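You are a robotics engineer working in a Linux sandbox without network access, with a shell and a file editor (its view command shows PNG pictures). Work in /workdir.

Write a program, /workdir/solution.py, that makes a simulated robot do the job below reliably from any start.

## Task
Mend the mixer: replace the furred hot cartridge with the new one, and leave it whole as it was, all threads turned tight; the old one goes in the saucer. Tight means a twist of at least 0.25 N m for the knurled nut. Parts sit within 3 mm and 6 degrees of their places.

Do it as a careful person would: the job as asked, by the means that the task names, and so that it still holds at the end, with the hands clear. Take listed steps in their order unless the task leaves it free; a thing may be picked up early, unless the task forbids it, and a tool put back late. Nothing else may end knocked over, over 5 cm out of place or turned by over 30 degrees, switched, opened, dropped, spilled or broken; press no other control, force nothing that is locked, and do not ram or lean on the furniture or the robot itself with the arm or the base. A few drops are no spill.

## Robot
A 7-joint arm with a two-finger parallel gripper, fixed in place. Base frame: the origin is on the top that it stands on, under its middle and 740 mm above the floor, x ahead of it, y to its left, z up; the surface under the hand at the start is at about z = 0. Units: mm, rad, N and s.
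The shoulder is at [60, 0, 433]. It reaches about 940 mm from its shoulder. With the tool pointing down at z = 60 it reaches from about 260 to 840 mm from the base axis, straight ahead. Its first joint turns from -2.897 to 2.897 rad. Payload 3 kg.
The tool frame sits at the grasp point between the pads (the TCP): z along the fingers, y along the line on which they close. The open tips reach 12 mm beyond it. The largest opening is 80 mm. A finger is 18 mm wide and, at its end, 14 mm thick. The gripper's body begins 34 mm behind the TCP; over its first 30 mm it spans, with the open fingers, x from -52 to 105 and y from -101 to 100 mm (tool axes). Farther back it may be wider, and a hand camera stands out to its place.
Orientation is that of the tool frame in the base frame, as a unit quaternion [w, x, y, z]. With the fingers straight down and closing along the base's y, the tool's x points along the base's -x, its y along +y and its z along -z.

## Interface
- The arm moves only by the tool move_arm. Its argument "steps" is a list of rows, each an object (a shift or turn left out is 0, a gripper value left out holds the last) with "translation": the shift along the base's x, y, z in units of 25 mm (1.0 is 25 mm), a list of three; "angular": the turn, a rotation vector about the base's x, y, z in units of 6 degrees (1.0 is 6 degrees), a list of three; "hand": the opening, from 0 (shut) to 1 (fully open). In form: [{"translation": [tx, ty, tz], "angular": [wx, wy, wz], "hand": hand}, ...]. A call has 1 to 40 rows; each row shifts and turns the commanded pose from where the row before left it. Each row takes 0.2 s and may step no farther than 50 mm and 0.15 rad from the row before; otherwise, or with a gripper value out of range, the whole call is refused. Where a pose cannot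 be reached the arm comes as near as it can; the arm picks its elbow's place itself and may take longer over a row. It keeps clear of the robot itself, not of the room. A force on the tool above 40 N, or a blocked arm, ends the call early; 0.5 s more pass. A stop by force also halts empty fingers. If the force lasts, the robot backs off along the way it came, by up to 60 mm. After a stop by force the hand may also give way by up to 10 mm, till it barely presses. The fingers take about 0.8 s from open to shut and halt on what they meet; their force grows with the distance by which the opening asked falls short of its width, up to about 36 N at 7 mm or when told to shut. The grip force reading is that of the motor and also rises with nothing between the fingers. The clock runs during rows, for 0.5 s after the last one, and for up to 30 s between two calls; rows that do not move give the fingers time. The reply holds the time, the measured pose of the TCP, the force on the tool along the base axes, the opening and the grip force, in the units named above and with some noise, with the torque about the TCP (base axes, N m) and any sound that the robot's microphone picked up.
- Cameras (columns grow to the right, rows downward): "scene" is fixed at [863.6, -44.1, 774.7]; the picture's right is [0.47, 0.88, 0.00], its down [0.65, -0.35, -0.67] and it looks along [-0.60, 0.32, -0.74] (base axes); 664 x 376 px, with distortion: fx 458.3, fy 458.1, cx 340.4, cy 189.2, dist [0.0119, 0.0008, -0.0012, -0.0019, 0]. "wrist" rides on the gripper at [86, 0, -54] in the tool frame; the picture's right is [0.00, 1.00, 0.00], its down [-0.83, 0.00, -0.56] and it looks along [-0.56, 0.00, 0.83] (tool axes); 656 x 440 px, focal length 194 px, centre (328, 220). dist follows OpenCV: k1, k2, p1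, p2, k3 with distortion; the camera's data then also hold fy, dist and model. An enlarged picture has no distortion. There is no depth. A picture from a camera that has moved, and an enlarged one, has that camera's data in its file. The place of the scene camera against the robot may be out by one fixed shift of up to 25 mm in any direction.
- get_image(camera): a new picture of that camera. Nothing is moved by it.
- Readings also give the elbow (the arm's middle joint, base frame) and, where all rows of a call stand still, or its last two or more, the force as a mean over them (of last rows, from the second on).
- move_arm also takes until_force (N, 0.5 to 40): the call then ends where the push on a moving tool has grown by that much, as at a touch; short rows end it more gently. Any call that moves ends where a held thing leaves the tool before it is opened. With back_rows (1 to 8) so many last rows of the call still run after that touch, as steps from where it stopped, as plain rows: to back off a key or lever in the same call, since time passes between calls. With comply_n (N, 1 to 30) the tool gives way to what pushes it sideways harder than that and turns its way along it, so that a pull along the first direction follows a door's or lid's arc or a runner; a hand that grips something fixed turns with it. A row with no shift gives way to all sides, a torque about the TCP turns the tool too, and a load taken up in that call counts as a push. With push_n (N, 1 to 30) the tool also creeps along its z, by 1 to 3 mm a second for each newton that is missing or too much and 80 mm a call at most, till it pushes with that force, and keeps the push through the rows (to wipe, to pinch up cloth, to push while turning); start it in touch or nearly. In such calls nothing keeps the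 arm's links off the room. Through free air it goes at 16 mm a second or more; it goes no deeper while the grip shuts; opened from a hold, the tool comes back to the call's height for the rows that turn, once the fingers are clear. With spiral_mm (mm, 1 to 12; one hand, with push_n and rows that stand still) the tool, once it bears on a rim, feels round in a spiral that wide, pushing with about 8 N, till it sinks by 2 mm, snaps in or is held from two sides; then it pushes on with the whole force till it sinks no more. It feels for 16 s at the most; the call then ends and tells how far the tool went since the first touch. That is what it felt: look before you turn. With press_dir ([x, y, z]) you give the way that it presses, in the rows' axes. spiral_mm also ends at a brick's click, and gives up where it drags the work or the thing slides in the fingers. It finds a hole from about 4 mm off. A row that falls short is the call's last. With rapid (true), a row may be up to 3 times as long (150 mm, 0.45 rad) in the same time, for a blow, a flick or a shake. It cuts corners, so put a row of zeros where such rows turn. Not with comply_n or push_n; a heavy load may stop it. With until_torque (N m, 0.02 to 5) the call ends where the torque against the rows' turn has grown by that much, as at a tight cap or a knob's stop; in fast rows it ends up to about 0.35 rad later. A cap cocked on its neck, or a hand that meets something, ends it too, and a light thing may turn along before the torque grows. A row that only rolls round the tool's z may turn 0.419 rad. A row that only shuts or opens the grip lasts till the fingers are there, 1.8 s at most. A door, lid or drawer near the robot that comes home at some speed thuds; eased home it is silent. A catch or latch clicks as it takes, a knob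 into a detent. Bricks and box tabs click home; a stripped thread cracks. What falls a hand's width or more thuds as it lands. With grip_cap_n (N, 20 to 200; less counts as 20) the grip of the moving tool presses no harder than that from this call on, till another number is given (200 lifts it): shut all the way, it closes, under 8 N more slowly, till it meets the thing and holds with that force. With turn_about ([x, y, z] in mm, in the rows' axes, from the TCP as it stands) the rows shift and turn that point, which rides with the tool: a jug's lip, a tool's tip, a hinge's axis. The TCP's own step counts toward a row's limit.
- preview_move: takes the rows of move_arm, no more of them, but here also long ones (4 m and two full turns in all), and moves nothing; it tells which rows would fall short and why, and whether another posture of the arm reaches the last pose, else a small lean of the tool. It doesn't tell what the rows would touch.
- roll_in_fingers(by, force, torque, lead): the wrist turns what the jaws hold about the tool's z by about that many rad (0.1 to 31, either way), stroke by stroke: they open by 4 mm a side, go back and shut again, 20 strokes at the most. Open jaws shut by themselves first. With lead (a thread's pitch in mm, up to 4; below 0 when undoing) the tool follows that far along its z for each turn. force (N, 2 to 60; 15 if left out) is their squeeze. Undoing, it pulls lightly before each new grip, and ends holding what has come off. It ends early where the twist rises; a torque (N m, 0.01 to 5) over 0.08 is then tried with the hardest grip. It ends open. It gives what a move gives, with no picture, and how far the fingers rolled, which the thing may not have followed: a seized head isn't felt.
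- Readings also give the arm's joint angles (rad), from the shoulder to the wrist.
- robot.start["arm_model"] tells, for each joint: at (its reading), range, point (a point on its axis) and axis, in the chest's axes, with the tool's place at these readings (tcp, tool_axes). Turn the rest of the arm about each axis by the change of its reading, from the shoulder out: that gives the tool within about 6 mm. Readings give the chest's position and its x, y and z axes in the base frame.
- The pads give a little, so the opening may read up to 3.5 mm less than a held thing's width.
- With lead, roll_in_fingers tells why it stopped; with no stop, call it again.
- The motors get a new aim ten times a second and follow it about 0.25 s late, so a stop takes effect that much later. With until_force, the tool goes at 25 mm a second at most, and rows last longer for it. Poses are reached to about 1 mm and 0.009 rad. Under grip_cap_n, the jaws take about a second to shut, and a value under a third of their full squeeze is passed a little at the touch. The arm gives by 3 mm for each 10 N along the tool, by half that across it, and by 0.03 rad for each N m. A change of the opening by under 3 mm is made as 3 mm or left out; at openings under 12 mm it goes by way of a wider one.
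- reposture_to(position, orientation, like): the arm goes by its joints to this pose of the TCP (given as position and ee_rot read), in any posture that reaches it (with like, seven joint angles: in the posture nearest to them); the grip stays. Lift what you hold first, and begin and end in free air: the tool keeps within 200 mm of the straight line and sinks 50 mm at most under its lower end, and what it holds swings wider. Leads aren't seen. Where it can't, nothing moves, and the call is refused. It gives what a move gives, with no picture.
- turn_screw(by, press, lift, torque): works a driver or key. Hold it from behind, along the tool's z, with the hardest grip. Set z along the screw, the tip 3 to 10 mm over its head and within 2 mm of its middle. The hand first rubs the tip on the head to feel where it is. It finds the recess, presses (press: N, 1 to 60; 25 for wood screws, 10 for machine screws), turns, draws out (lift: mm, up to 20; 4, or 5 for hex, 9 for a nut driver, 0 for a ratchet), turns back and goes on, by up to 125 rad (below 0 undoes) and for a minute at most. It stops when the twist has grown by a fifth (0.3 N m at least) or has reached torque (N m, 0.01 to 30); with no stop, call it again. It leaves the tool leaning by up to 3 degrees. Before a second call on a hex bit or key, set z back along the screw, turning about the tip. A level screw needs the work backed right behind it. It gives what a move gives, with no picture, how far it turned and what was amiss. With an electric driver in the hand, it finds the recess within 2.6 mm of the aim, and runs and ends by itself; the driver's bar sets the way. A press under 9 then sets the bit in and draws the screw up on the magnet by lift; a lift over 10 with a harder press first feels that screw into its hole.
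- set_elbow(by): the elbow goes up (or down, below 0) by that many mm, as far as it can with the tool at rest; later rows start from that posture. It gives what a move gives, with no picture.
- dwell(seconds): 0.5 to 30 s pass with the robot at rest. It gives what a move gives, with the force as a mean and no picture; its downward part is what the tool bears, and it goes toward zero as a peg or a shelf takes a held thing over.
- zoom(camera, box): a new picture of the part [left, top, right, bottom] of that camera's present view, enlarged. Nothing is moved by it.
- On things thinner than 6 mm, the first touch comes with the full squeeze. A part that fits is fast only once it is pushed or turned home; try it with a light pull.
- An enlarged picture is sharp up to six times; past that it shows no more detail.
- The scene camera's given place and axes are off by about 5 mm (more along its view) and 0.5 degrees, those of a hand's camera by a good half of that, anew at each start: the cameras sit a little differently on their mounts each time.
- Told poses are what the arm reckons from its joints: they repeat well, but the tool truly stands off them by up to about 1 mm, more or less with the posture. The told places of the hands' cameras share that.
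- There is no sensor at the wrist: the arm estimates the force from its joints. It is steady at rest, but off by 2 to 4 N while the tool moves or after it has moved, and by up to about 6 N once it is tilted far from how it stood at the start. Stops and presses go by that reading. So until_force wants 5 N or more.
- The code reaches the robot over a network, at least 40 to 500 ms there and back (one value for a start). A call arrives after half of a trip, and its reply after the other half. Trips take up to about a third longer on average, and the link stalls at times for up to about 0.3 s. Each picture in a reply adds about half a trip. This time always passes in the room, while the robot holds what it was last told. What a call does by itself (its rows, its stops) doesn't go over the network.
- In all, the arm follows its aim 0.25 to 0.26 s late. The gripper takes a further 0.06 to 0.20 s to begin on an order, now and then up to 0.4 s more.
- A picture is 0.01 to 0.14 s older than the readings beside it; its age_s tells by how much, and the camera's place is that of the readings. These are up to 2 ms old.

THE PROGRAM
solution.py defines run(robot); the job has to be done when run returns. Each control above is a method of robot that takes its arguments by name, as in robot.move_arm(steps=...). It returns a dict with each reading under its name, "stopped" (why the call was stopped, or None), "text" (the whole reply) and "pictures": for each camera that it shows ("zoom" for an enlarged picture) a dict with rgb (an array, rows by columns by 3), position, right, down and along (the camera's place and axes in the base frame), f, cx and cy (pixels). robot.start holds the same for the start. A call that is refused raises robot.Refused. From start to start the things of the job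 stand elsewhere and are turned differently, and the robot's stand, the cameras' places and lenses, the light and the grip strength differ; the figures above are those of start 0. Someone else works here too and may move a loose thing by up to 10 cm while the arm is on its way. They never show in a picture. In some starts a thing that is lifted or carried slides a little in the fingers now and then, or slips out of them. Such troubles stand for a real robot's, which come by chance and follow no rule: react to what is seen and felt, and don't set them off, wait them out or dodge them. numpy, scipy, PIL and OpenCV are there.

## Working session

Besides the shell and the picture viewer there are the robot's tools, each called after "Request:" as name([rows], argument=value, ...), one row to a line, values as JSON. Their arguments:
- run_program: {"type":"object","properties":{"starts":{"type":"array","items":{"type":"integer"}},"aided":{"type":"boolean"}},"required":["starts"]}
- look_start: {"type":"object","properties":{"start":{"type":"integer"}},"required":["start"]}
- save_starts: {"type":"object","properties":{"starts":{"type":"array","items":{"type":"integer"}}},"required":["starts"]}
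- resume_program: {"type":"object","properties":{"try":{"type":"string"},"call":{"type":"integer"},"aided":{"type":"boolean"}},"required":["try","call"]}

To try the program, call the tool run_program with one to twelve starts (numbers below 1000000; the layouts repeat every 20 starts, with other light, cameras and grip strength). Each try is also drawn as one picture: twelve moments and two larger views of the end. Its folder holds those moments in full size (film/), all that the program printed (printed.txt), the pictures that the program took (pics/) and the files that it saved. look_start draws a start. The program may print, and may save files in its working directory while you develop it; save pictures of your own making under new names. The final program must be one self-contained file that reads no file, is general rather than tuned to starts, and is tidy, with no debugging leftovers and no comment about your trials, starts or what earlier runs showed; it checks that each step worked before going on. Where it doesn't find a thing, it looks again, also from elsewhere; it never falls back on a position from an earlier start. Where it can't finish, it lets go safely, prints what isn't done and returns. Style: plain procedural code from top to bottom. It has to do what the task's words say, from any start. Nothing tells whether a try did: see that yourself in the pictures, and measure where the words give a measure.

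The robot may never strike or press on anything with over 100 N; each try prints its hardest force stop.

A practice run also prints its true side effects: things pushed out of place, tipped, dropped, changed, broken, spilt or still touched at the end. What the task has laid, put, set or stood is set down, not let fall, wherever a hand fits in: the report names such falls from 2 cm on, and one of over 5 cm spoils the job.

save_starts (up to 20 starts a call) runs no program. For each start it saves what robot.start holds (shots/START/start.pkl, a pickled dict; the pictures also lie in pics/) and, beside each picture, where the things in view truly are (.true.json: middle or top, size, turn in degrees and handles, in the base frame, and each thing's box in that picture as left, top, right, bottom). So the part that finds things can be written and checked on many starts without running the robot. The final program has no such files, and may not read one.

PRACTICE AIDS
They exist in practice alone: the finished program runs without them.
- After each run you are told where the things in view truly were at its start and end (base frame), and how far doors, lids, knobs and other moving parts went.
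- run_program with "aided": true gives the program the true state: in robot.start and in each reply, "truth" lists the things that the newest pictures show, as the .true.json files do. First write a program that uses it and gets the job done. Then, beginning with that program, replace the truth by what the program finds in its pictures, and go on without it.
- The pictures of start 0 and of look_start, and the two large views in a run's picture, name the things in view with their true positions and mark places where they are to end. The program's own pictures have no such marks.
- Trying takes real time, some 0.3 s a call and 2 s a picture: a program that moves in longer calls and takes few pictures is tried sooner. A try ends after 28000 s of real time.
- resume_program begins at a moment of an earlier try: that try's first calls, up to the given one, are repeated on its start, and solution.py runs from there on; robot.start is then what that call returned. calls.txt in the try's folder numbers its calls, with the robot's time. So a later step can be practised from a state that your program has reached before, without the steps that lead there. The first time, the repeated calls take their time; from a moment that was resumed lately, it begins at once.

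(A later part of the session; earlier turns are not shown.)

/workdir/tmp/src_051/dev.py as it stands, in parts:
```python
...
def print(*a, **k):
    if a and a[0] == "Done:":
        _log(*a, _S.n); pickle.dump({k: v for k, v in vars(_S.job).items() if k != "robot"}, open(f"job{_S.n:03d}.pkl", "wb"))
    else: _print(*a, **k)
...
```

Request:
resume_program(try="runs/051_start302", call=284, aided=true)

```text
start 302: the program ran to its end; ended at 617 s after 21 calls; force stops 0; side effects: mixer is still touched; picture: runs/054_start302/film.png
truly, at the start (base frame, mm): spare mixer tap middle [507.0, 197.0, 124.0], turned -29.0 degrees; new cartridge middle [229.0, 246.0, 34.0], turned 3.0 degrees; chrome shroud middle [430.0, 213.0, 79.0], turned -29.0 degrees; cross head middle [430.0, 213.0, 112.0], turned -29.0 degrees; chrome shroud middle [561.0, 139.0, 79.0], turned -29.0 degrees; cross head middle [561.0, 139.0, 112.0], turned -29.0 degrees; hot index button middle [430.0, 213.0, 129.0], turned -29.0 degrees; cold index button middle [561.0, 139.0, 129.0], turned -29.0 degrees; mixer scrap top [767.0, 264.0, 5.0], turned -1.0 degrees; mixer tap leaflet middle [489.0, 550.0, 133.0], turned -2.0 degrees; blue parts tray middle [178.0, 263.0, 5.0], turned 3.0 degrees
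truly, at the end (base frame, mm): spare mixer tap middle [516.0, 210.0, 126.0], turned -27.0 degrees; new cartridge middle [436.0, 219.0, 98.0], turned -96.0 degrees; chrome shroud middle [130.0, 484.0, 21.0], turned 76.0 degrees; cross head middle [460.0, -72.0, 12.0], turned -10.0 degrees; chrome shroud middle [569.0, 149.0, 85.0], turned -28.0 degrees; cross head middle [571.0, 154.0, 118.0], turned -28.0 degrees; knurled nut middle [436.0, 218.0, 87.0], turned 21.0 degrees; hot index button middle [416.0, 47.0, 7.0], turned 28.0 degrees; cold index button middle [572.0, 155.0, 135.0], turned -27.0 degrees; furred hot cartridge middle [762.0, 262.0, 35.0], turned 20.0 degrees; mixer scrap top [767.0, 264.0, 5.0], turned -1.0 degrees; blue parts tray middle [178.0, 263.0, 5.0], turned 3.0 degrees; mixer tap leaflet middle [489.0, 550.0, 133.0], turned -2.0 degrees; saucer middle [767.0, 264.0, 12.0], turned -1.0 degrees
start ([-4.0], [-29.0])
0.2 0.25 ['fingers rolled: 0.0', 'stopped: the twist at the wrist rose to the torque asked for'] ([-5.0], [-29.0])
0.2 0.3 ['fingers rolled: 0.0', 'stopped: the twist at the wrist rose to the torque asked for'] ([-6.0], [-29.0])
-0.2 0.15 ['fingers rolled: 0.0', 'stopped: the twist at the wrist rose to the torque asked for'] ([-4.0], [-29.0])
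-0.2 0.2 ['fingers rolled: 0.0', 'stopped: the twist at the wrist rose to the torque asked for'] ([-2.0], [-29.0])
-0.2 0.25 ['fingers rolled: 0.0', 'stopped: the twist at the wrist rose to the torque asked for'] ([1.0], [-29.0])
-0.2 0.3 ['fingers rolled: -0.209'] ([12.0], [-29.0])
-0.2 0.35 ['fingers rolled: -0.035', 'stopped: the twist at the wrist rose to the torque asked for'] ([16.0], [-28.0])
-0.2 0.45 ['stopped: the force on the tool changed by as much as was asked; the commanded pose is now the measured one', 'fingers rolled: -0.017'] ([20.0], [-27.0])
-0.2 0.15 ['fingers rolled: 0.0', 'stopped: the jaws are shut, and hold nothing'] ([21.0], [-27.0])
-0.2 0.15 ['fingers rolled: 0.0', 'stopped: the jaws are shut, and hold nothing'] ([21.0], [-27.0])
```

```bash
cd /workdir; cat > solution.py <<'EOF'
import numpy as np
from scipy.spatial.transform import Rotation as R
def yaw(r):
    a = R.from_quat(np.roll(r["ee_rot"], -1)).as_matrix(); return np.degrees(np.arctan2(-a[0, 1], a[1, 1]))
def nut(robot):
    t = robot.get_image(camera="wrist").get("truth", [])
    return [x["yaw"] for x in t if x["name"] == "knurled nut"] + [x["yaw"] for x in t if x["name"] == "spare mixer tap"]
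def still(robot, n=8):
    rs = [robot.move_arm(steps=[{}]) for _ in range(n)]
    return np.mean([yaw(r) for r in rs]), np.mean([r["ft_torque"][2] for r in rs]), rs[-1]["opening"]
def run(robot):
    print("start", nut(robot), "free", np.round(still(robot, 12), 2))
    robot.move_arm(steps=[{"hand": 0}])
    robot.move_arm(steps=[{"angular": [0, 0, 1]}] * 2 + [{}] * 2)
    robot.move_arm(steps=[{"hand": 0.65}])
    robot.move_arm(steps=[{"hand": 0}])
    y0, t0, o = still(robot, 12)
    print("loose", nut(robot), round(t0, 2), o)
    for i in range(1, 21):
        robot.move_arm(steps=[{"angular": [0, 0, -1 / 6]}, {}])
        y, t, o = still(robot, 6)
        print(i, "lag %.2f T %.2f o %.1f" % ((y - y0 + i + 180) % 360 - 180, t - t0, o), nut(robot))
    robot.move_arm(steps=[{"hand": 0.75}])
    print("free", np.round(still(robot, 12), 2), nut(robot))
    for tq in (0.5, 0.5, 0.6, 0.7, 0.85):
        r = robot.roll_in_fingers(by=0.9, force=40, torque=tq, lead=1.45)
        print(tq, [l[:40] for l in r["text"].splitlines() if l.startswith(("fingers", "stopped", "heard"))], nut(robot))
EOF
```

```text
(no output)
```

Request:
resume_program(try="runs/051_start302", call=284, aided=true)

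```text
start 302: the program ran to its end; ended at 716 s after 214 calls; force stops 0; side effects: none; picture: runs/055_start302/film.png
truly, at the start (base frame, mm): spare mixer tap middle [507.0, 197.0, 124.0], turned -29.0 degrees; new cartridge middle [229.0, 246.0, 34.0], turned 3.0 degrees; chrome shroud middle [430.0, 213.0, 79.0], turned -29.0 degrees; cross head middle [430.0, 213.0, 112.0], turned -29.0 degrees; chrome shroud middle [561.0, 139.0, 79.0], turned -29.0 degrees; cross head middle [561.0, 139.0, 112.0], turned -29.0 degrees; hot index button middle [430.0, 213.0, 129.0], turned -29.0 degrees; cold index button middle [561.0, 139.0, 129.0], turned -29.0 degrees; mixer scrap top [767.0, 264.0, 5.0], turned -1.0 degrees; mixer tap leaflet middle [489.0, 550.0, 133.0], turned -2.0 degrees; blue parts tray middle [178.0, 263.0, 5.0], turned 3.0 degrees
truly, at the end (base frame, mm): spare mixer tap middle [506.0, 195.0, 124.0], turned -29.0 degrees; new cartridge middle [429.0, 210.0, 92.0], turned -98.0 degrees; cross head middle [460.0, -72.0, 12.0], turned -10.0 degrees; chrome shroud middle [560.0, 139.0, 79.0], turned -29.0 degrees; cross head middle [560.0, 139.0, 112.0], turned -29.0 degrees; knurled nut middle [429.0, 211.0, 81.0], turned -12.0 degrees; hot index button middle [416.0, 47.0, 7.0], turned 28.0 degrees; cold index button middle [560.0, 138.0, 129.0], turned -29.0 degrees; furred hot cartridge middle [762.0, 262.0, 35.0], turned 20.0 degrees; mixer scrap top [767.0, 264.0, 5.0], turned -1.0 degrees; blue parts tray middle [178.0, 263.0, 5.0], turned 3.0 degrees; mixer tap leaflet middle [489.0, 550.0, 133.0], turned -2.0 degrees; saucer middle [767.0, 264.0, 12.0], turned -1.0 degrees
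start [-4.0, -29.0] free [ 1.159e+01 -1.000e-02  6.050e+01]
loose [8.0, -29.0] 0.04 39.5
1 lag -0.06 T 0.01 o 39.5 [8.0, -29.0]
2 lag 0.02 T 0.01 o 39.5 [7.0, -29.0]
3 lag 0.21 T 0.01 o 39.5 [6.0, -29.0]
4 lag 0.27 T 0.07 o 39.5 [5.0, -29.0]
5 lag 0.21 T 0.04 o 39.5 [4.0, -29.0]
6 lag 0.33 T 0.09 o 39.2 [3.0, -29.0]
7 lag 0.16 T 0.06 o 39.2 [2.0, -29.0]
8 lag 0.20 T 0.06 o 39.2 [1.0, -29.0]
9 lag 0.37 T -0.02 o 39.2 [0.0, -29.0]
10 lag 0.32 T 0.15 o 39.2 [-1.0, -29.0]
11 lag 0.45 T 0.09 o 39.2 [-1.0, -29.0]
12 lag 0.53 T 0.09 o 39.2 [-2.0, -29.0]
13 lag 0.56 T 0.17 o 39.2 [-3.0, -29.0]
14 lag 0.27 T 0.16 o 39.2 [-4.0, -29.0]
15 lag 0.56 T 0.16 o 39.2 [-5.0, -29.0]
16 lag 0.33 T 0.12 o 39.2 [-6.0, -29.0]
17 lag 0.72 T 0.12 o 39.2 [-7.0, -29.0]
18 lag 0.59 T 0.41 o 39.2 [-7.0, -29.0]
19 lag 0.58 T 0.35 o 39.2 [-8.0, -29.0]
20 lag 0.53 T 0.34 o 39.5 [-9.0, -29.0]
free [ 3.44  0.08 60.5 ] [-9.0, -29.0]
0.5 ['fingers rolled: 0.908'] [-9.0, -29.0]
0.5 ['fingers rolled: 0.017', 'stopped: the twist at the wrist rose to '] [-11.0, -29.0]
0.6 ['fingers rolled: 0.017', 'stopped: the twist at the wrist rose to '] [-11.0, -28.0]
0.7 ['fingers rolled: 0.593', 'stopped: the twist at the wrist rose to '] [-12.0, -29.0]
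0.85 ['fingers rolled: 0.908'] [-12.0, -29.0]
```

```bash
cd /workdir; grep -n "def roll_range" -A14 src/*.py; cat > solution.py <<'EOF'
import numpy as np
from scipy.spatial.transform import Rotation as R
def nut(robot):
    t = robot.get_image(camera="wrist").get("truth", [])
    return [x["yaw"] for x in t if x["name"] == "knurled nut"] + [(x["yaw"], x["centre"][:2]) for x in t if x["name"] == "spare mixer tap"]
def turn(deg, rate, hand=None):
    n = max(int(round(abs(deg) / rate)), 1)
    rows = [{"angular": [0, 0, deg / n / 6]} for _ in range(n)]
    if hand is not None: rows[0]["hand"] = hand
    return rows
def run(robot):
    print("start", nut(robot))
    for rate in (1.8, 4, 8, 16, 4, 1.8):
        robot.move_arm(steps=turn(-14, 7))
        robot.move_arm(steps=[{"hand": 0}])
        robot.move_arm(steps=turn(14, 14) + [{}])
        robot.move_arm(steps=[{"hand": 0.65}])
        before = nut(robot)
        out = []
        for k in range(2):
            r = robot.move_arm(steps=[{"hand": 0}])
            o = r["opening"], r["gripper_force"]
            r = robot.move_arm(steps=turn(-48, rate) + turn(-min(3 * rate, 24), rate, 0.65))
            out.append((o, nut(robot), [l for l in r["text"].splitlines() if l.startswith(("stopped", "heard"))]))
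            robot.move_arm(steps=turn(48 + min(3 * rate, 24), 12))
        print(rate, before, out)
EOF
```

```text
src/d_survey.py:143:def roll_range(job):
src/d_survey.py-144-    """How far the hand can turn either way over the hot valve, short of the spout and of its last joint's end."""
src/d_survey.py-145-    return max(-35, azimuth(job.hot) - 112 - job.mixer_yaw), 42
src/d_survey.py-146-
src/d_survey.py-147-
src/d_survey.py-148-def calibrate(job):
src/d_survey.py-149-    """Find how the camera truly sits, from the red button and the HOT label seen at several turns and heights."""
src/d_survey.py-150-    for tolerance in (1.0, 1.4, 1.8):
src/d_survey.py-151-        shots = []
src/d_survey.py-152-        for height, rolls in ((245, (130, 85, 40, 0)), (165, (42, max(-15, roll_range(job)[0]), 10))):
src/d_survey.py-153-            go_over_valve(job, height)
src/d_survey.py-154-            for roll in rolls:
src/d_survey.py-155-                move(job, job.aim, min(job.mixer_yaw + roll, azimuth(job.hot) + 190))
src/d_survey.py-156-                shots.append((look_at(job, np.array([*job.hot, 130]), 27), look_at(job, on_mixer(job, job.label), 44)))
src/d_survey.py-157-            scatters = [fit_mount(job, shots, half) for half in (16, 8)]
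```

Request:
resume_program(try="runs/051_start302", call=284, aided=true)

```text
start 302: the program ran to its end; ended at 611 s after 79 calls; force stops 2, the hardest at 40 N; side effects: mixer is still touched; picture: runs/056_start302/film.png
truly, at the start (base frame, mm): spare mixer tap middle [507.0, 197.0, 124.0], turned -29.0 degrees; new cartridge middle [229.0, 246.0, 34.0], turned 3.0 degrees; chrome shroud middle [430.0, 213.0, 79.0], turned -29.0 degrees; cross head middle [430.0, 213.0, 112.0], turned -29.0 degrees; chrome shroud middle [561.0, 139.0, 79.0], turned -29.0 degrees; cross head middle [561.0, 139.0, 112.0], turned -29.0 degrees; hot index button middle [430.0, 213.0, 129.0], turned -29.0 degrees; cold index button middle [561.0, 139.0, 129.0], turned -29.0 degrees; mixer scrap top [767.0, 264.0, 5.0], turned -1.0 degrees; mixer tap leaflet middle [489.0, 550.0, 133.0], turned -2.0 degrees; blue parts tray middle [178.0, 263.0, 5.0], turned 3.0 degrees
truly, at the end (base frame, mm): spare mixer tap middle [476.0, 183.0, 125.0], turned -32.0 degrees; new cartridge middle [399.0, 200.0, 95.0], turned -100.0 degrees; chrome shroud middle [130.0, 484.0, 21.0], turned 76.0 degrees; cross head middle [460.0, -72.0, 12.0], turned -10.0 degrees; chrome shroud middle [526.0, 123.0, 82.0], turned -31.0 degrees; cross head middle [527.0, 123.0, 115.0], turned -31.0 degrees; knurled nut middle [399.0, 200.0, 84.0], turned -18.0 degrees; hot index button middle [416.0, 47.0, 7.0], turned 28.0 degrees; cold index button middle [528.0, 124.0, 132.0], turned -32.0 degrees; furred hot cartridge middle [762.0, 262.0, 35.0], turned 20.0 degrees; mixer scrap top [767.0, 264.0, 5.0], turned -1.0 degrees; blue parts tray middle [178.0,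 263.0, 5.0], turned 3.0 degrees; mixer tap leaflet middle [489.0, 550.0, 133.0], turned -2.0 degrees; saucer middle [767.0, 264.0, 12.0], turned -1.0 degrees
start [-4.0, (-29.0, [507.0, 196.0])]
1.8 [-4.0, (-28.0, [506.0, 196.0])] [((39.8, 30.5), [-11.0, (-28.0, [506.0, 196.0])], []), ((39.5, 31.2), [-11.0, (-28.0, [506.0, 196.0])], [])]
4 [-9.0, (-28.0, [506.0, 196.0])] [((39.5, 31.0), [-9.0, (-28.0, [506.0, 196.0])], []), ((39.5, 30.9), [-10.0, (-29.0, [506.0, 196.0])], [])]
8 [-9.0, (-28.0, [505.0, 196.0])] [((39.5, 31.3), [-13.0, (-29.0, [505.0, 196.0])], []), ((40.0, 30.7), [-14.0, (-29.0, [505.0, 196.0])], [])]
16 [-12.0, (-29.0, [504.0, 196.0])] [((39.8, 31.1), [-13.0, (-29.0, [503.0, 196.0])], []), ((40.0, 31.0), [-17.0, (-30.0, [502.0, 196.0])], [])]
4 [-16.0, (-30.0, [502.0, 196.0])] [((39.8, 30.6), [-17.0, (-30.0, [499.0, 197.0])], []), ((40.0, 31.0), [-19.0, (-33.0, [498.0, 198.0])], [])]
1.8 [-17.0, (-30.0, [495.0, 195.0])] [((38.4, 30.4), [-27.0, (-41.0, [478.0, 190.0])], ['stopped in row 22: the held thing left the tool; the commanded pose is now the measured one']), ((0.0, 23.9), [-18.0, (-31.0, [470.0, 176.0])], [])]
```

```bash
cd /workdir; cat src/dev.py | head -60; grep -n "tighten" runs/050_start255/log.txt | cut -c1-230 | tail -22
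```

```text
# ======== dev only
import pickle, sys
_T = {"index button": "hot index button", "cross head": "cross head", "shroud": "chrome shroud", "knurled nut": "knurled nut",
      "old cartridge": "furred hot cartridge", "new cartridge": "new cartridge", "saucer": "saucer"}
_S = SimpleNamespace(n=0, truth=None, job=None, log=open("log.txt", "w"))
np.set_printoptions(suppress=True, linewidth=200)
def _log(*a):
    j = _S.job
    print(f"{j.reply['time_s']:.0f}" if j else "", *a, file=_S.log, flush=True)
def _true(part):
    f = [t for t in _S.truth or [] if t["name"] == _T[part.name]]
    j = _S.job
    if j.hot is not None:
        f = [t for t in f if np.linalg.norm(np.subtract(t["centre"][:2], on_mixer(j, [150, 0, 0])[:2])) > 20 or t["centre"][2] < 60]
    return f[0] if f else None
class _Rec:
    def __init__(s, r): s.r, s.start, s.Refused = r, r.start, r.Refused
    def __getattr__(s, name):
        def call(**k):
            r = getattr(s.r, name)(**k); _S.n += 1
            _S.truth = r.get("truth", _S.truth)
            import traceback; who = [f.f_code.co_name for f, _ in traceback.walk_stack(sys._getframe())]
            who = [w for w in who if w not in ("look", "look_at", "follow", "move", "wrapped", "call", "travel", "set_opening", "in_reach", "<genexpr>", "<listcomp>")][0]
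            j = _S.job
            if r.get("pictures"):
                pic = dict(list(r["pictures"].values())[0]); pic["rgb"] = cv2.imencode(".jpg", pic["rgb"], [1, 97, cv2.IMWRITE_JPEG_SAMPLING_FACTOR, cv2.IMWRITE_JPEG_SAMPLING_FACTOR_444])[1]
                pickle.dump(dict(tag=who, pic=pic, tcp=j.tcp, axes=j.axes, mount=j.mount, cast=j.cast, truth=r.get("truth"), hot=j.hot, yaw=getattr(j, "mixer_yaw", None), label=j.label), open(f"d{_S.n:03d}_{who}.pkl", "wb"))
            elif name == "preview_move":
                if "would fall short" in r: print(f"    #{_S.n} preview {str(r['would fall short'])[:150]}", file=_S.log, flush=True)
            else:
                ex = [l[:70] for l in r["text"].split("\n") if l.startswith(("heard", "stopped", "fingers rolled")) or "out of reach" in l]
                print(f"    #{_S.n} {r['time_s']:.0f} {who} {name[:4]} p{r['position']} o{r['opening']} F{r['wrist_force']} Tz{r['ft_torque'][2]} q{np.round(r['joint angles'], 1).tolist()} {ex or ''}", file=_S.log, flush=True)
            return r
        return call
def _wrap(name, after):
    f = globals()[name]
    def wrapped(*a, **k):
        if a and hasattr(a[0], "robot"): _S.job = a[0]
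        r = f(*a, **k); after(r, *a, **k); return r
    globals()[name] = wrapped
def _mix(job):
    m = [t for t in _S.truth or [] if t["name"] == "spare mixer tap"]
    if not m: return f"hot {np.round(job.hot, 1)} yaw {job.mixer_yaw:.1f}"
    c = [t["centre"][:2] for t in _S.truth if "centre" in t and np.linalg.norm(job.hot - t["centre"][:2]) < 8 and t["centre"][2] < 100]
    return f"hot err {np.round(job.hot - (np.mean(c, 0) if c else m[0]['centre'][:2] + spin(m[0]['yaw'])[:2, :2] @ [-75, -23.7]), 1)} yaw {job.mixer_yaw:.1f}/{m[0]['yaw']}"
def _pl(part, p):
    t = _true(part)
    return f"{part.name} " + (f"{np.round(p.foot, 1)} yaw {yaw_of(p.axes):.0f} up {p.axes[2, 2]:.1f}" if p else "None") + (f" true {t['centre']} yaw {t['yaw']} tilt {t['tilt']}" if t else "")
def _depth(r, job, part):
    t = _true(part)
    _log("depth", part.name, r - part.grip, f"true {np.round(job.axes.T @ (np.array(t['centre']) - job.tcp) - [0, 0, part.grip - part.height / 2], 1)} tilt {t['tilt']}" if t else "")
_last = {}
_wrap("note_reply", lambda r, *a: None)
_wrap("match", lambda r, v, part, *a: _last.setdefault("m", []).append((round(float(r[1]), 2), round(float(r[2]), 2))))
_wrap("match_label", lambda r, *a: _last.update(l=round(float(r.score), 2)))
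def _bm(r, v, part, *a):
    m = _last.pop("m"); _log("  match", _pl(part, r), max(m, key=lambda x: x[0] + .4 * x[1]))
_wrap("best_match", _bm)
253:    #257 454 tighten move p[303.1, 347.9, 93.7] o39.8 F[-0.4, -1.1, -0.3] Tz0.01 q[1.6, 0.6, -0.5, 2.5, 1.0, 0.3, 1.2] 
257:    #261 463 tighten move p[302.7, 348.3, 94.1] o40.2 F[-3.6, 2.0, 0.6] Tz-0.05 q[1.6, 0.6, -0.5, 2.5, 1.1, 0.3, 1.2] 
261:    #265 470 tighten move p[302.8, 348.0, 94.3] o40.3 F[-1.3, -0.5, 3.3] Tz0.09 q[1.6, 0.6, -0.5, 2.5, 1.0, 0.3, 1.2] 
265:    #269 480 tighten move p[303.0, 347.9, 92.9] o40.3 F[0.0, -1.1, 1.1] Tz0.08 q[1.6, 0.6, -0.5, 2.5, 1.1, 0.3, 1.2] 
269:    #273 487 tighten move p[303.0, 347.8, 93.4] o40.3 F[0.0, -0.3, -0.5] Tz-0.05 q[1.6, 0.6, -0.5, 2.5, 1.1, 0.3, 1.2] 
273:    #277 495 tighten move p[302.9, 347.4, 93.2] o40.3 F[-0.3, -2.2, -0.6] Tz0.1 q[1.6, 0.6, -0.5, 2.5, 1.1, 0.3, 1.2] 
277:    #281 502 tighten move p[302.6, 347.8, 93.2] o40.2 F[-0.2, -1.5, -0.9] Tz-0.12 q[1.6, 0.6, -0.5, 2.5, 1.1, 0.3, 1.2] 
281:    #285 511 tighten move p[302.6, 347.8, 92.4] o39.8 F[-0.2, -1.2, 0.0] Tz-0.13 q[1.6, 0.6, -0.5, 2.5, 1.1, 0.3, 1.2] 
285:    #289 520 tighten move p[302.7, 347.7, 92.3] o39.5 F[0.1, -1.2, -0.3] Tz-0.09 q[1.6, 0.6, -0.5, 2.5, 1.1, 0.3, 1.2] 
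289:    #293 527 tighten move p[302.5, 347.6, 92.1] o39.4 F[-3.8, -3.7, 0.9] Tz0.16 q[1.6, 0.6, -0.5, 2.5, 1.1, 0.3, 1.2] 
293:    #297 535 tighten move p[302.8, 347.2, 92.7] o39.4 F[-3.0, -3.2, 5.0] Tz0.1 q[1.6, 0.6, -0.5, 2.5, 1.1, 0.3, 1.2] 
297:    #301 543 tighten move p[302.5, 347.0, 91.4] o39.7 F[-3.3, -2.8, 1.8] Tz0.01 q[1.6, 0.6, -0.5, 2.5, 1.1, 0.3, 1.2] 
301:    #305 551 tighten move p[302.8, 346.8, 91.4] o39.8 F[-0.1, -5.5, -0.4] Tz0.09 q[1.6, 0.6, -0.5, 2.5, 1.1, 0.3, 1.2] 
305:    #309 559 tighten move p[302.3, 347.4, 91.7] o40.2 F[-4.1, -3.0, 0.0] Tz0.14 q[1.6, 0.6, -0.5, 2.5, 1.1, 0.3, 1.2] 
309:    #313 566 tighten move p[302.5, 347.1, 91.1] o40.3 F[-1.6, -4.2, 1.5] Tz0.03 q[1.6, 0.6, -0.5, 2.5, 1.1, 0.3, 1.2] 
313:    #317 574 tighten move p[302.7, 346.8, 90.6] o40.3 F[-1.8, -5.6, 0.0] Tz0.02 q[1.6, 0.6, -0.5, 2.5, 1.1, 0.3, 1.2] 
317:    #321 584 tighten move p[302.1, 347.1, 90.9] o40.3 F[-3.8, -7.5, 1.6] Tz0.17 q[1.6, 0.6, -0.5, 2.5, 1.1, 0.3, 1.2] 
321:    #325 591 tighten move p[302.9, 347.2, 90.2] o40.2 F[-1.1, -1.3, 1.1] Tz-0.05 q[1.5, 0.6, -0.3, 2.5, 0.9, 0.2, 0.6] ['stopped in row 4: the torque grew by the amount asked; the commanded p']
325:    #329 610 tighten roll p[303.3, 346.9, 90.4] o61.3 F[0.1, -1.0, 0.3] Tz0.17 q[1.3, 0.5, -0.2, 2.5, 0.8, 0.2, 0.8] ['fingers rolled: 0.908']
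329:    #333 615 tighten move p[303.3, 347.2, 89.9] o39.4 F[0.5, -0.4, 0.5] Tz0.14 q[1.2, 0.5, -0.1, 2.5, 0.6, 0.1, 0.4] ['stopped in row 2: the torque grew by the amount asked; the commanded p']
333:    #337 630 tighten roll p[302.8, 347.0, 89.9] o60.3 F[-1.0, -1.7, -0.4] Tz0.05 q[1.2, 0.5, -0.1, 2.5, 0.6, 0.1, 0.4] ['fingers rolled: 0.0', 'stopped: the twist at the wrist rose to the torque asked for']
```

```bash
cd /workdir; for d in runs/04[1-9]_start* runs/050_start*; do [ -f $d/log.txt ] || continue; grep " tighten " $d/log.txt | awk -v d=$(basename $d) '{ if ($0 ~ /tighten roll/) { if ($0 ~ /torque asked/) s=s"R"; else s=s"r"} else if ($0 ~ /torque grew/) s=s"S"; else if ($0 ~ /stopped/) s=s"x"; else s=s"." } END {if (s!="") print d, s}'; done | awk '{print $2}' | sort | uniq -c | sort -rn | head -50
```

```text
     22 ..............SR
      2 ..............SrSR
      1 .x
      1 .S............SR
      1 ......S........SR
      1 ...........S..SR
      1 ...............SR
      1 .................SrSR
      1 .................SR
      1 ..................SR
```

```bash
cd /workdir; grep -c . runs/051_start30[0-8]/calls.txt >/dev/null; for d in runs/051_start3*; do echo $d $(grep roll_in $d/calls.txt | awk '{print $1}'); done; cat > solution.py <<'EOF'
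import numpy as np
def nut(robot):
    t = robot.get_image(camera="wrist").get("truth", [])
    return [x["yaw"] for x in t if x["name"] == "knurled nut"] + [(x["yaw"], *x["centre"][:2]) for x in t if x["name"] == "spare mixer tap"]
from scipy.spatial.transform import Rotation as R
def yaw(r):
    a = R.from_quat(np.roll(r["ee_rot"], -1)).as_matrix(); return np.degrees(np.arctan2(-a[0, 1], a[1, 1]))
def turn(deg, rate):
    n = max(int(round(abs(deg) / rate)), 1)
    return [{"angular": [0, 0, deg / n / 6]} for _ in range(n)]
def still(robot, n):
    return np.mean([robot.move_arm(steps=[{}])["ft_torque"][2] for _ in range(n)])
def run(robot):
    print("start", nut(robot))
    y0 = yaw(robot.start)
    for k in range(2):
        r = robot.move_arm(steps=[{"hand": 0}])
        o = r["opening"], r["gripper_force"]
        r = robot.move_arm(steps=turn(-32, 8), until_torque=0.7)
        s = r["stopped"]
        r = robot.move_arm(steps=[{"hand": 0.65}])
        print("nip", o, s, nut(robot))
        robot.move_arm(steps=turn((y0 - yaw(r) + 180) % 360 - 180, 8))
    t0 = still(robot, 12)
    robot.move_arm(steps=[{"hand": 0}])
    out = []
    for i in range(13):
        robot.move_arm(steps=turn(-2, 2))
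        out.append(round(still(robot, 7) - t0, 2))
    robot.move_arm(steps=[{"hand": 0.65}])
    print("static", np.array(out), nut(robot))
EOF
```

```text
runs/051_start300 300
runs/051_start301 415
runs/051_start302 284
runs/051_start303 283
runs/051_start304 332
runs/051_start305 285
runs/051_start306 283
runs/051_start307 338
runs/051_start308 283
runs/051_start309
runs/051_start310 283
runs/051_start311 284
```

Request:
resume_program(try="runs/051_start302", call=284, aided=true)

```text
start 302: the program ran to its end; ended at 601 s after 130 calls; force stops 0; side effects: none; picture: runs/057_start302/film.png
truly, at the start (base frame, mm): spare mixer tap middle [507.0, 197.0, 124.0], turned -29.0 degrees; new cartridge middle [229.0, 246.0, 34.0], turned 3.0 degrees; chrome shroud middle [430.0, 213.0, 79.0], turned -29.0 degrees; cross head middle [430.0, 213.0, 112.0], turned -29.0 degrees; chrome shroud middle [561.0, 139.0, 79.0], turned -29.0 degrees; cross head middle [561.0, 139.0, 112.0], turned -29.0 degrees; hot index button middle [430.0, 213.0, 129.0], turned -29.0 degrees; cold index button middle [561.0, 139.0, 129.0], turned -29.0 degrees; mixer scrap top [767.0, 264.0, 5.0], turned -1.0 degrees; mixer tap leaflet middle [489.0, 550.0, 133.0], turned -2.0 degrees; blue parts tray middle [178.0, 263.0, 5.0], turned 3.0 degrees
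truly, at the end (base frame, mm): spare mixer tap middle [506.0, 196.0, 124.0], turned -29.0 degrees; new cartridge middle [429.0, 211.0, 92.0], turned -97.0 degrees; chrome shroud middle [130.0, 484.0, 21.0], turned 76.0 degrees; cross head middle [460.0, -72.0, 12.0], turned -10.0 degrees; chrome shroud middle [560.0, 139.0, 79.0], turned -29.0 degrees; cross head middle [560.0, 139.0, 112.0], turned -29.0 degrees; knurled nut middle [429.0, 212.0, 81.0], turned -13.0 degrees; hot index button middle [416.0, 47.0, 7.0], turned 28.0 degrees; cold index button middle [560.0, 139.0, 129.0], turned -29.0 degrees; furred hot cartridge middle [762.0, 262.0, 35.0], turned 20.0 degrees; mixer scrap top [767.0, 264.0, 5.0], turned -1.0 degrees; blue parts tray middle [178.0, 263.0, 5.0], turned 3.0 degrees; mixer tap leaflet middle [489.0, 550.0, 133.0], turned -2.0 degrees; saucer middle [767.0, 264.0, 12.0], turned -1.0 degrees
start [-4.0, (-29.0, 507.0, 196.0)]
nip (39.5, 30.5) stopped in row 3: the torque grew by the amount asked; the commanded pose is now the measured one [-12.0, (-29.0, 507.0, 196.0)]
nip (40.3, 30.9) None [-12.0, (-29.0, 506.0, 196.0)]
static [-0.04 -0.15 -0.04  0.16  0.39  0.41  0.38  0.31  0.31  0.24  0.17  0.22
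  0.17] [-13.0, (-29.0, 506.0, 196.0)]
```

Request:
resume_program(try="runs/051_start307", call=338, aided=true)

```text
start 307: the program ran to its end; ended at 738 s after 130 calls; force stops 0; side effects: none; picture: runs/058_start307/film.png
truly, at the start (base frame, mm): spare mixer tap middle [196.0, 355.0, 124.0], turned 52.0 degrees; chrome shroud middle [169.0, 282.0, 79.0], turned 52.0 degrees; cross head middle [169.0, 282.0, 112.0], turned 52.0 degrees; chrome shroud middle [261.0, 400.0, 79.0], turned 52.0 degrees; cross head middle [261.0, 400.0, 112.0], turned 52.0 degrees; hot index button middle [169.0, 282.0, 129.0], turned 52.0 degrees; cold index button middle [261.0, 400.0, 129.0], turned 52.0 degrees; mixer scrap top [289.0, 618.0, 5.0], turned 21.0 degrees; saucer middle [289.0, 618.0, 12.0], turned 21.0 degrees; mixer tap leaflet middle [-53.0, 672.0, 133.0], turned 52.0 degrees
truly, at the end (base frame, mm): spare mixer tap middle [193.0, 350.0, 124.0], turned 53.0 degrees; new cartridge middle [166.0, 276.0, 92.0], turned 85.0 degrees; chrome shroud middle [424.0, 402.0, 21.0], turned 48.0 degrees; cross head middle [484.0, 507.0, 12.0], turned 50.0 degrees; chrome shroud middle [257.0, 394.0, 79.0], turned 53.0 degrees; cross head middle [257.0, 394.0, 112.0], turned 53.0 degrees; knurled nut middle [166.0, 276.0, 81.0], turned 114.0 degrees; hot index button middle [4.0, 387.0, 7.0], turned 99.0 degrees; cold index button middle [258.0, 395.0, 129.0], turned 53.0 degrees; furred hot cartridge middle [284.0, 622.0, 35.0], turned 70.0 degrees; mixer scrap top [289.0, 618.0, 5.0], turned 21.0 degrees; blue parts tray middle [-145.0, 244.0, 5.0], turned 51.0 degrees; saucer middle [289.0, 618.0, 12.0], turned 21.0 degrees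; mixer tap leaflet middle [-53.0, 672.0, 133.0], turned 52.0 degrees
start [118.0, (53.0, 194.0, 351.0)]
nip (39.2, 29.9) stopped in row 2: the torque grew by the amount asked; the commanded pose is now the measured one [117.0, (53.0, 194.0, 350.0)]
nip (39.2, 30.2) None [116.0, (53.0, 194.0, 350.0)]
static [ 0.08  0.27  0.18  0.21  0.17  0.09  0.17  0.12  0.   -0.04 -0.04 -0.22
 -0.1 ] [114.0, (53.0, 193.0, 350.0)]
```

Request:
resume_program(try="runs/051_start310", call=283, aided=true)

```text
start 310: the program ran to its end; ended at 654 s after 130 calls; force stops 0; side effects: none; picture: runs/059_start310/film.png
truly, at the start (base frame, mm): spare mixer tap middle [252.0, 483.0, 124.0], turned 46.0 degrees; new cartridge middle [-13.0, 347.0, 34.0], turned 57.0 degrees; chrome shroud middle [217.0, 413.0, 79.0], turned 46.0 degrees; cross head middle [217.0, 413.0, 112.0], turned 46.0 degrees; chrome shroud middle [322.0, 520.0, 79.0], turned 46.0 degrees; cross head middle [322.0, 520.0, 112.0], turned 46.0 degrees; hot index button middle [217.0, 413.0, 129.0], turned 46.0 degrees; cold index button middle [322.0, 520.0, 129.0], turned 46.0 degrees; mixer scrap top [337.0, 709.0, 5.0], turned 44.0 degrees; mixer tap leaflet middle [53.0, 807.0, 133.0], turned 35.0 degrees
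truly, at the end (base frame, mm): spare mixer tap middle [252.0, 482.0, 124.0], turned 46.0 degrees; new cartridge middle [217.0, 412.0, 92.0], turned 2.0 degrees; chrome shroud middle [322.0, 293.0, 21.0], turned 48.0 degrees; cross head middle [96.0, 489.0, 12.0], turned 0.0 degrees; chrome shroud middle [321.0, 519.0, 79.0], turned 46.0 degrees; cross head middle [321.0, 519.0, 112.0], turned 46.0 degrees; knurled nut middle [217.0, 412.0, 81.0], turned 49.0 degrees; hot index button middle [8.0, 533.0, 7.0], turned 96.0 degrees; cold index button middle [321.0, 520.0, 129.0], turned 46.0 degrees; furred hot cartridge middle [332.0, 699.0, 35.0], turned 68.0 degrees; mixer scrap top [337.0, 709.0, 5.0], turned 44.0 degrees; blue parts tray middle [-57.0, 316.0, 5.0], turned 57.0 degrees; saucer middle [337.0, 709.0, 12.0], turned 44.0 degrees; mixer tap leaflet middle [53.0, 807.0, 133.0], turned 35.0 degrees
start [57.0, (46.0, 252.0, 482.0)]
nip (39.4, 33.3) stopped in row 3: the torque grew by the amount asked; the commanded pose is now the measured one [51.0, (46.0, 252.0, 482.0)]
nip (40.0, 32.4) None [51.0, (46.0, 252.0, 482.0)]
static [-0.   -0.04  0.09  0.19  0.32  0.41  0.19  0.31  0.27  0.27  0.16  0.06
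 -0.13] [49.0, (46.0, 252.0, 482.0)]
```

```bash
cd /workdir; cat > solution.py <<'EOF'
import numpy as np
from scipy.spatial.transform import Rotation as R
def nut(robot):
    t = robot.get_image(camera="wrist").get("truth", [])
    return int([x["yaw"] for x in t if x["name"] == "knurled nut"][0]), int([x["yaw"] for x in t if x["name"] == "spare mixer tap"][0])
def yaw(r):
    a = R.from_quat(np.roll(r["ee_rot"], -1)).as_matrix(); return np.degrees(np.arctan2(-a[0, 1], a[1, 1]))
def turn(deg, rate):
    n = max(int(round(abs(deg) / rate)), 1)
    return [{"angular": [0, 0, deg / n / 6]} for _ in range(n)]
def still(robot, n):
    rs = [robot.move_arm(steps=[{}]) for _ in range(n)]
    return np.mean([yaw(r) for r in rs]), np.mean([r["ft_torque"][2] for r in rs]), rs[-1]["opening"]
def run(robot):
    n0 = nut(robot); print("start", n0)
    y00 = yaw(robot.start)
    def home(extra=0):
        r = robot.move_arm(steps=[{"hand": 0.65}])
        robot.move_arm(steps=turn((y00 + extra - yaw(r) + 180) % 360 - 180, 8))
    while nut(robot)[0] < n0[0] + 10:
        home(-16)
        robot.move_arm(steps=[{"hand": 0}])
        robot.move_arm(steps=turn(14, 14) + [{}])
    robot.move_arm(steps=[{"hand": 0.65}])
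    robot.move_arm(steps=[{"hand": 0}])
    y0, t0, o = still(robot, 16)
    print("loose", nut(robot), round(t0, 2), o)
    out = []
    for i in range(1, 17):
        robot.move_arm(steps=[{"angular": [0, 0, -2 / 6]}, {}])
        y, t, o = still(robot, 10)
        out.append("%d:%.2f/%.2f" % (nut(robot)[0], t - t0, ((y - y0 + 2 * i + 180) % 360 - 180) / 1.72))
    print(" ".join(out))
    for rate, deg in ((8, 32), (8, 32), (16, 32), (16, 32), (23, 46), (23, 46)):
        home()
        robot.move_arm(steps=[{"hand": 0}])
        robot.move_arm(steps=turn(-deg, rate))
        robot.move_arm(steps=[{"hand": 0.65}])
        print(rate, nut(robot), end="; ")
EOF
```

```text
(no output)
```

Request:
resume_program(try="runs/051_start307", call=338, aided=true)

```text
start 307: the program ran to its end; ended at 1062 s after 479 calls; force stops 1, the hardest at 40 N; side effects: mixer is still touched; mixer hot valve is still touched; picture: runs/060_start307/film.png
truly, at the start (base frame, mm): spare mixer tap middle [196.0, 355.0, 124.0], turned 52.0 degrees; chrome shroud middle [169.0, 282.0, 79.0], turned 52.0 degrees; cross head middle [169.0, 282.0, 112.0], turned 52.0 degrees; chrome shroud middle [261.0, 400.0, 79.0], turned 52.0 degrees; cross head middle [261.0, 400.0, 112.0], turned 52.0 degrees; hot index button middle [169.0, 282.0, 129.0], turned 52.0 degrees; cold index button middle [261.0, 400.0, 129.0], turned 52.0 degrees; mixer scrap top [289.0, 618.0, 5.0], turned 21.0 degrees; saucer middle [289.0, 618.0, 12.0], turned 21.0 degrees; mixer tap leaflet middle [-53.0, 672.0, 133.0], turned 52.0 degrees
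truly, at the end (base frame, mm): spare mixer tap middle [220.0, 318.0, 140.0], turned 25.0 degrees; new cartridge middle [157.0, 274.0, 102.0], turned 56.0 degrees; chrome shroud middle [424.0, 402.0, 21.0], turned 48.0 degrees; cross head middle [484.0, 507.0, 12.0], turned 50.0 degrees; chrome shroud middle [293.0, 341.0, 90.0], turned 25.0 degrees; cross head middle [296.0, 332.0, 121.0], turned 25.0 degrees; knurled nut middle [156.0, 277.0, 92.0], turned 88.0 degrees; hot index button middle [4.0, 387.0, 7.0], turned 99.0 degrees; cold index button middle [298.0, 328.0, 138.0], turned 25.0 degrees; furred hot cartridge middle [284.0, 622.0, 35.0], turned 70.0 degrees; mixer scrap top [289.0, 618.0, 5.0], turned 21.0 degrees; blue parts tray middle [-145.0, 244.0, 5.0], turned 51.0 degrees; saucer middle [289.0, 618.0, 12.0], turned 21.0 degrees; mixer tap leaflet middle [-53.0, 672.0, 133.0], turned 52.0 degrees
start (118, 53)
loose (139, 53) -0.16 39.6
139:0.05/-0.13 140:0.10/-0.11 139:0.16/-0.06 137:-0.05/-0.06 136:0.11/-0.06 134:-0.08/-0.07 132:-0.01/-0.09 130:0.16/-0.01 128:0.22/-0.02 127:0.14/0.14 125:0.10/0.00 124:0.19/0.12 123:0.12/0.06 122:0.13/0.09 121:0.20/0.09 121:0.31/0.12
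8 (117, 51); 8 (116, 51); 16 (116, 50); 16 (115, 50); 23 (106, 42); 23 (88, 25);
```

Request:
resume_program(try="runs/051_start310", call=283, aided=true)

```text
start 310: the program ran to its end; ended at 901 s after 369 calls; force stops 0; side effects: none; picture: runs/061_start310/film.png
truly, at the start (base frame, mm): spare mixer tap middle [252.0, 483.0, 124.0], turned 46.0 degrees; new cartridge middle [-13.0, 347.0, 34.0], turned 57.0 degrees; chrome shroud middle [217.0, 413.0, 79.0], turned 46.0 degrees; cross head middle [217.0, 413.0, 112.0], turned 46.0 degrees; chrome shroud middle [322.0, 520.0, 79.0], turned 46.0 degrees; cross head middle [322.0, 520.0, 112.0], turned 46.0 degrees; hot index button middle [217.0, 413.0, 129.0], turned 46.0 degrees; cold index button middle [322.0, 520.0, 129.0], turned 46.0 degrees; mixer scrap top [337.0, 709.0, 5.0], turned 44.0 degrees; mixer tap leaflet middle [53.0, 807.0, 133.0], turned 35.0 degrees
truly, at the end (base frame, mm): spare mixer tap middle [251.0, 481.0, 124.0], turned 45.0 degrees; new cartridge middle [215.0, 411.0, 92.0], turned 1.0 degrees; chrome shroud middle [322.0, 293.0, 21.0], turned 48.0 degrees; cross head middle [96.0, 489.0, 12.0], turned 0.0 degrees; chrome shroud middle [320.0, 518.0, 79.0], turned 45.0 degrees; cross head middle [320.0, 518.0, 112.0], turned 45.0 degrees; knurled nut middle [215.0, 411.0, 81.0], turned 49.0 degrees; cold index button middle [321.0, 518.0, 129.0], turned 45.0 degrees; furred hot cartridge middle [332.0, 699.0, 35.0], turned 68.0 degrees; mixer scrap top [337.0, 709.0, 5.0], turned 44.0 degrees; blue parts tray middle [-57.0, 316.0, 5.0], turned 57.0 degrees; saucer middle [337.0, 709.0, 12.0], turned 44.0 degrees; mixer tap leaflet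 middle [53.0, 807.0, 133.0], turned 35.0 degrees
start (57, 46)
loose (73, 46) 0.13 40.3
71:-0.10/-0.13 70:0.03/0.01 69:-0.16/0.03 67:-0.13/-0.06 66:-0.29/-0.11 65:-0.30/-0.13 66:-0.06/-0.18 68:-0.09/-0.08 67:0.04/-0.13 66:-0.03/-0.07 64:-0.05/0.14 62:-0.00/0.15 60:-0.00/0.11 59:0.19/0.18 57:0.08/0.12 55:0.14/0.22
8 (52, 46); 8 (52, 46); 16 (52, 46); 16 (52, 46); 23 (50, 46); 23 (49, 45);
```

```bash
cd /workdir; cat > solution.py <<'EOF'
import numpy as np
from scipy.spatial.transform import Rotation as R
def nut(robot):
    t = robot.get_image(camera="wrist").get("truth", [])
    return int([x["yaw"] for x in t if x["name"] == "knurled nut"][0]), int([x["yaw"] for x in t if x["name"] == "spare mixer tap"][0])
def turn(deg, rate, pause=0):
    n = max(int(round(abs(deg) / rate)), 1)
    return [row for _ in range(n) for row in [{"angular": [0, 0, deg / n / 6]}] + [{}] * pause]
def run(robot):
    print("start", nut(robot))
    for name, rate, deg, pause in (("fast", 8, 32, 0), ("slow", 0.8, 32, 0), ("slow", 0.8, 32, 0), ("step", 2.5, 32.5, 2), ("step", 2.5, 32.5, 2), ("fast", 8, 32, 0), ("fast", 8, 32, 0)):
        robot.move_arm(steps=[{"hand": 0}])
        r = robot.move_arm(steps=turn(-deg, rate, pause))
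        robot.move_arm(steps=[{"hand": 0.65}])
        print(name, nut(robot), r["stopped"] or "", end="; ")
        robot.move_arm(steps=turn(deg, 8))
EOF
```

```text
(no output)
```

Request:
resume_program(try="runs/051_start307", call=338, aided=true)

```text
start 307: the program ran to its end; ended at 705 s after 36 calls; force stops 0; side effects: none; picture: runs/062_start307/film.png
truly, at the start (base frame, mm): spare mixer tap middle [196.0, 355.0, 124.0], turned 52.0 degrees; chrome shroud middle [169.0, 282.0, 79.0], turned 52.0 degrees; cross head middle [169.0, 282.0, 112.0], turned 52.0 degrees; chrome shroud middle [261.0, 400.0, 79.0], turned 52.0 degrees; cross head middle [261.0, 400.0, 112.0], turned 52.0 degrees; hot index button middle [169.0, 282.0, 129.0], turned 52.0 degrees; cold index button middle [261.0, 400.0, 129.0], turned 52.0 degrees; mixer scrap top [289.0, 618.0, 5.0], turned 21.0 degrees; saucer middle [289.0, 618.0, 12.0], turned 21.0 degrees; mixer tap leaflet middle [-53.0, 672.0, 133.0], turned 52.0 degrees
truly, at the end (base frame, mm): spare mixer tap middle [193.0, 350.0, 124.0], turned 53.0 degrees; new cartridge middle [166.0, 276.0, 92.0], turned 85.0 degrees; chrome shroud middle [424.0, 402.0, 21.0], turned 48.0 degrees; cross head middle [484.0, 507.0, 12.0], turned 50.0 degrees; chrome shroud middle [257.0, 395.0, 79.0], turned 53.0 degrees; cross head middle [257.0, 395.0, 112.0], turned 53.0 degrees; knurled nut middle [167.0, 276.0, 81.0], turned 114.0 degrees; hot index button middle [4.0, 387.0, 7.0], turned 99.0 degrees; cold index button middle [258.0, 395.0, 129.0], turned 53.0 degrees; furred hot cartridge middle [284.0, 622.0, 35.0], turned 70.0 degrees; mixer scrap top [289.0, 618.0, 5.0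], turned 21.0 degrees; blue parts tray middle [-145.0, 244.0, 5.0], turned 51.0 degrees; saucer middle [289.0, 618.0, 12.0], turned 21.0 degrees; mixer tap leaflet middle [-53.0, 672.0, 133.0], turned 52.0 degrees
start (118, 53)
fast (117, 53) ; slow (116, 52) ; slow (115, 52) ; step (114, 52) ; step (114, 53) ; fast (114, 53) ; fast (114, 53) ;
```

Request:
resume_program(try="runs/051_start310", call=283, aided=true)

```text
start 310: the program ran to its end; ended at 602 s after 36 calls; force stops 0; side effects: none; picture: runs/063_start310/film.png
truly, at the start (base frame, mm): spare mixer tap middle [252.0, 483.0, 124.0], turned 46.0 degrees; new cartridge middle [-13.0, 347.0, 34.0], turned 57.0 degrees; chrome shroud middle [217.0, 413.0, 79.0], turned 46.0 degrees; cross head middle [217.0, 413.0, 112.0], turned 46.0 degrees; chrome shroud middle [322.0, 520.0, 79.0], turned 46.0 degrees; cross head middle [322.0, 520.0, 112.0], turned 46.0 degrees; hot index button middle [217.0, 413.0, 129.0], turned 46.0 degrees; cold index button middle [322.0, 520.0, 129.0], turned 46.0 degrees; mixer scrap top [337.0, 709.0, 5.0], turned 44.0 degrees; mixer tap leaflet middle [53.0, 807.0, 133.0], turned 35.0 degrees
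truly, at the end (base frame, mm): spare mixer tap middle [252.0, 482.0, 124.0], turned 46.0 degrees; new cartridge middle [217.0, 412.0, 92.0], turned 2.0 degrees; chrome shroud middle [322.0, 293.0, 21.0], turned 48.0 degrees; cross head middle [96.0, 489.0, 12.0], turned 0.0 degrees; chrome shroud middle [321.0, 520.0, 79.0], turned 46.0 degrees; cross head middle [321.0, 520.0, 112.0], turned 46.0 degrees; knurled nut middle [217.0, 412.0, 81.0], turned 48.0 degrees; hot index button middle [8.0, 533.0, 7.0], turned 96.0 degrees; cold index button middle [321.0, 520.0, 129.0], turned 46.0 degrees; furred hot cartridge middle [332.0, 699.0, 35.0], turned 68.0 degrees; mixer scrap top [337.0, 709.0, 5.0], turned 44.0 degrees; blue parts tray middle [-57.0, 316.0, 5.0], turned 57.0 degrees; saucer middle [337.0, 709.0, 12.0], turned 44.0 degrees; mixer tap leaflet middle [53.0, 807.0, 133.0], turned 35.0 degrees
start (57, 46)
fast (51, 46) ; slow (50, 46) ; slow (49, 46) ; step (48, 46) ; step (48, 46) ; fast (48, 46) ; fast (48, 46) ;
```

Request:
resume_program(try="runs/051_start302", call=284, aided=true)

```text
start 302: the program ran to its end; ended at 565 s after 36 calls; force stops 0; side effects: none; picture: runs/064_start302/film.png
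truly, at the start (base frame, mm): spare mixer tap middle [507.0, 197.0, 124.0], turned -29.0 degrees; new cartridge middle [229.0, 246.0, 34.0], turned 3.0 degrees; chrome shroud middle [430.0, 213.0, 79.0], turned -29.0 degrees; cross head middle [430.0, 213.0, 112.0], turned -29.0 degrees; chrome shroud middle [561.0, 139.0, 79.0], turned -29.0 degrees; cross head middle [561.0, 139.0, 112.0], turned -29.0 degrees; hot index button middle [430.0, 213.0, 129.0], turned -29.0 degrees; cold index button middle [561.0, 139.0, 129.0], turned -29.0 degrees; mixer scrap top [767.0, 264.0, 5.0], turned -1.0 degrees; mixer tap leaflet middle [489.0, 550.0, 133.0], turned -2.0 degrees; blue parts tray middle [178.0, 263.0, 5.0], turned 3.0 degrees
truly, at the end (base frame, mm): spare mixer tap middle [506.0, 196.0, 124.0], turned -29.0 degrees; new cartridge middle [429.0, 211.0, 92.0], turned -97.0 degrees; chrome shroud middle [130.0, 484.0, 21.0], turned 76.0 degrees; cross head middle [460.0, -72.0, 12.0], turned -10.0 degrees; chrome shroud middle [560.0, 140.0, 79.0], turned -29.0 degrees; cross head middle [560.0, 140.0, 112.0], turned -29.0 degrees; knurled nut middle [429.0, 211.0, 81.0], turned -15.0 degrees; hot index button middle [416.0, 47.0, 7.0], turned 28.0 degrees; cold index button middle [561.0, 139.0, 129.0], turned -29.0 degrees; furred hot cartridge middle [762.0, 262.0, 35.0], turned 20.0 degrees; mixer scrap top [767.0, 264.0, 5.0], turned -1.0 degrees; blue parts tray middle [178.0, 263.0, 5.0], turned 3.0 degrees; mixer tap leaflet middle [489.0, 550.0, 133.0], turned -2.0 degrees; saucer middle [767.0, 264.0, 12.0], turned -1.0 degrees
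start (-4, -29)
fast (-12, -29) ; slow (-13, -29) ; slow (-13, -29) ; step (-14, -29) ; step (-15, -29) ; fast (-15, -29) ; fast (-15, -29) ;
```

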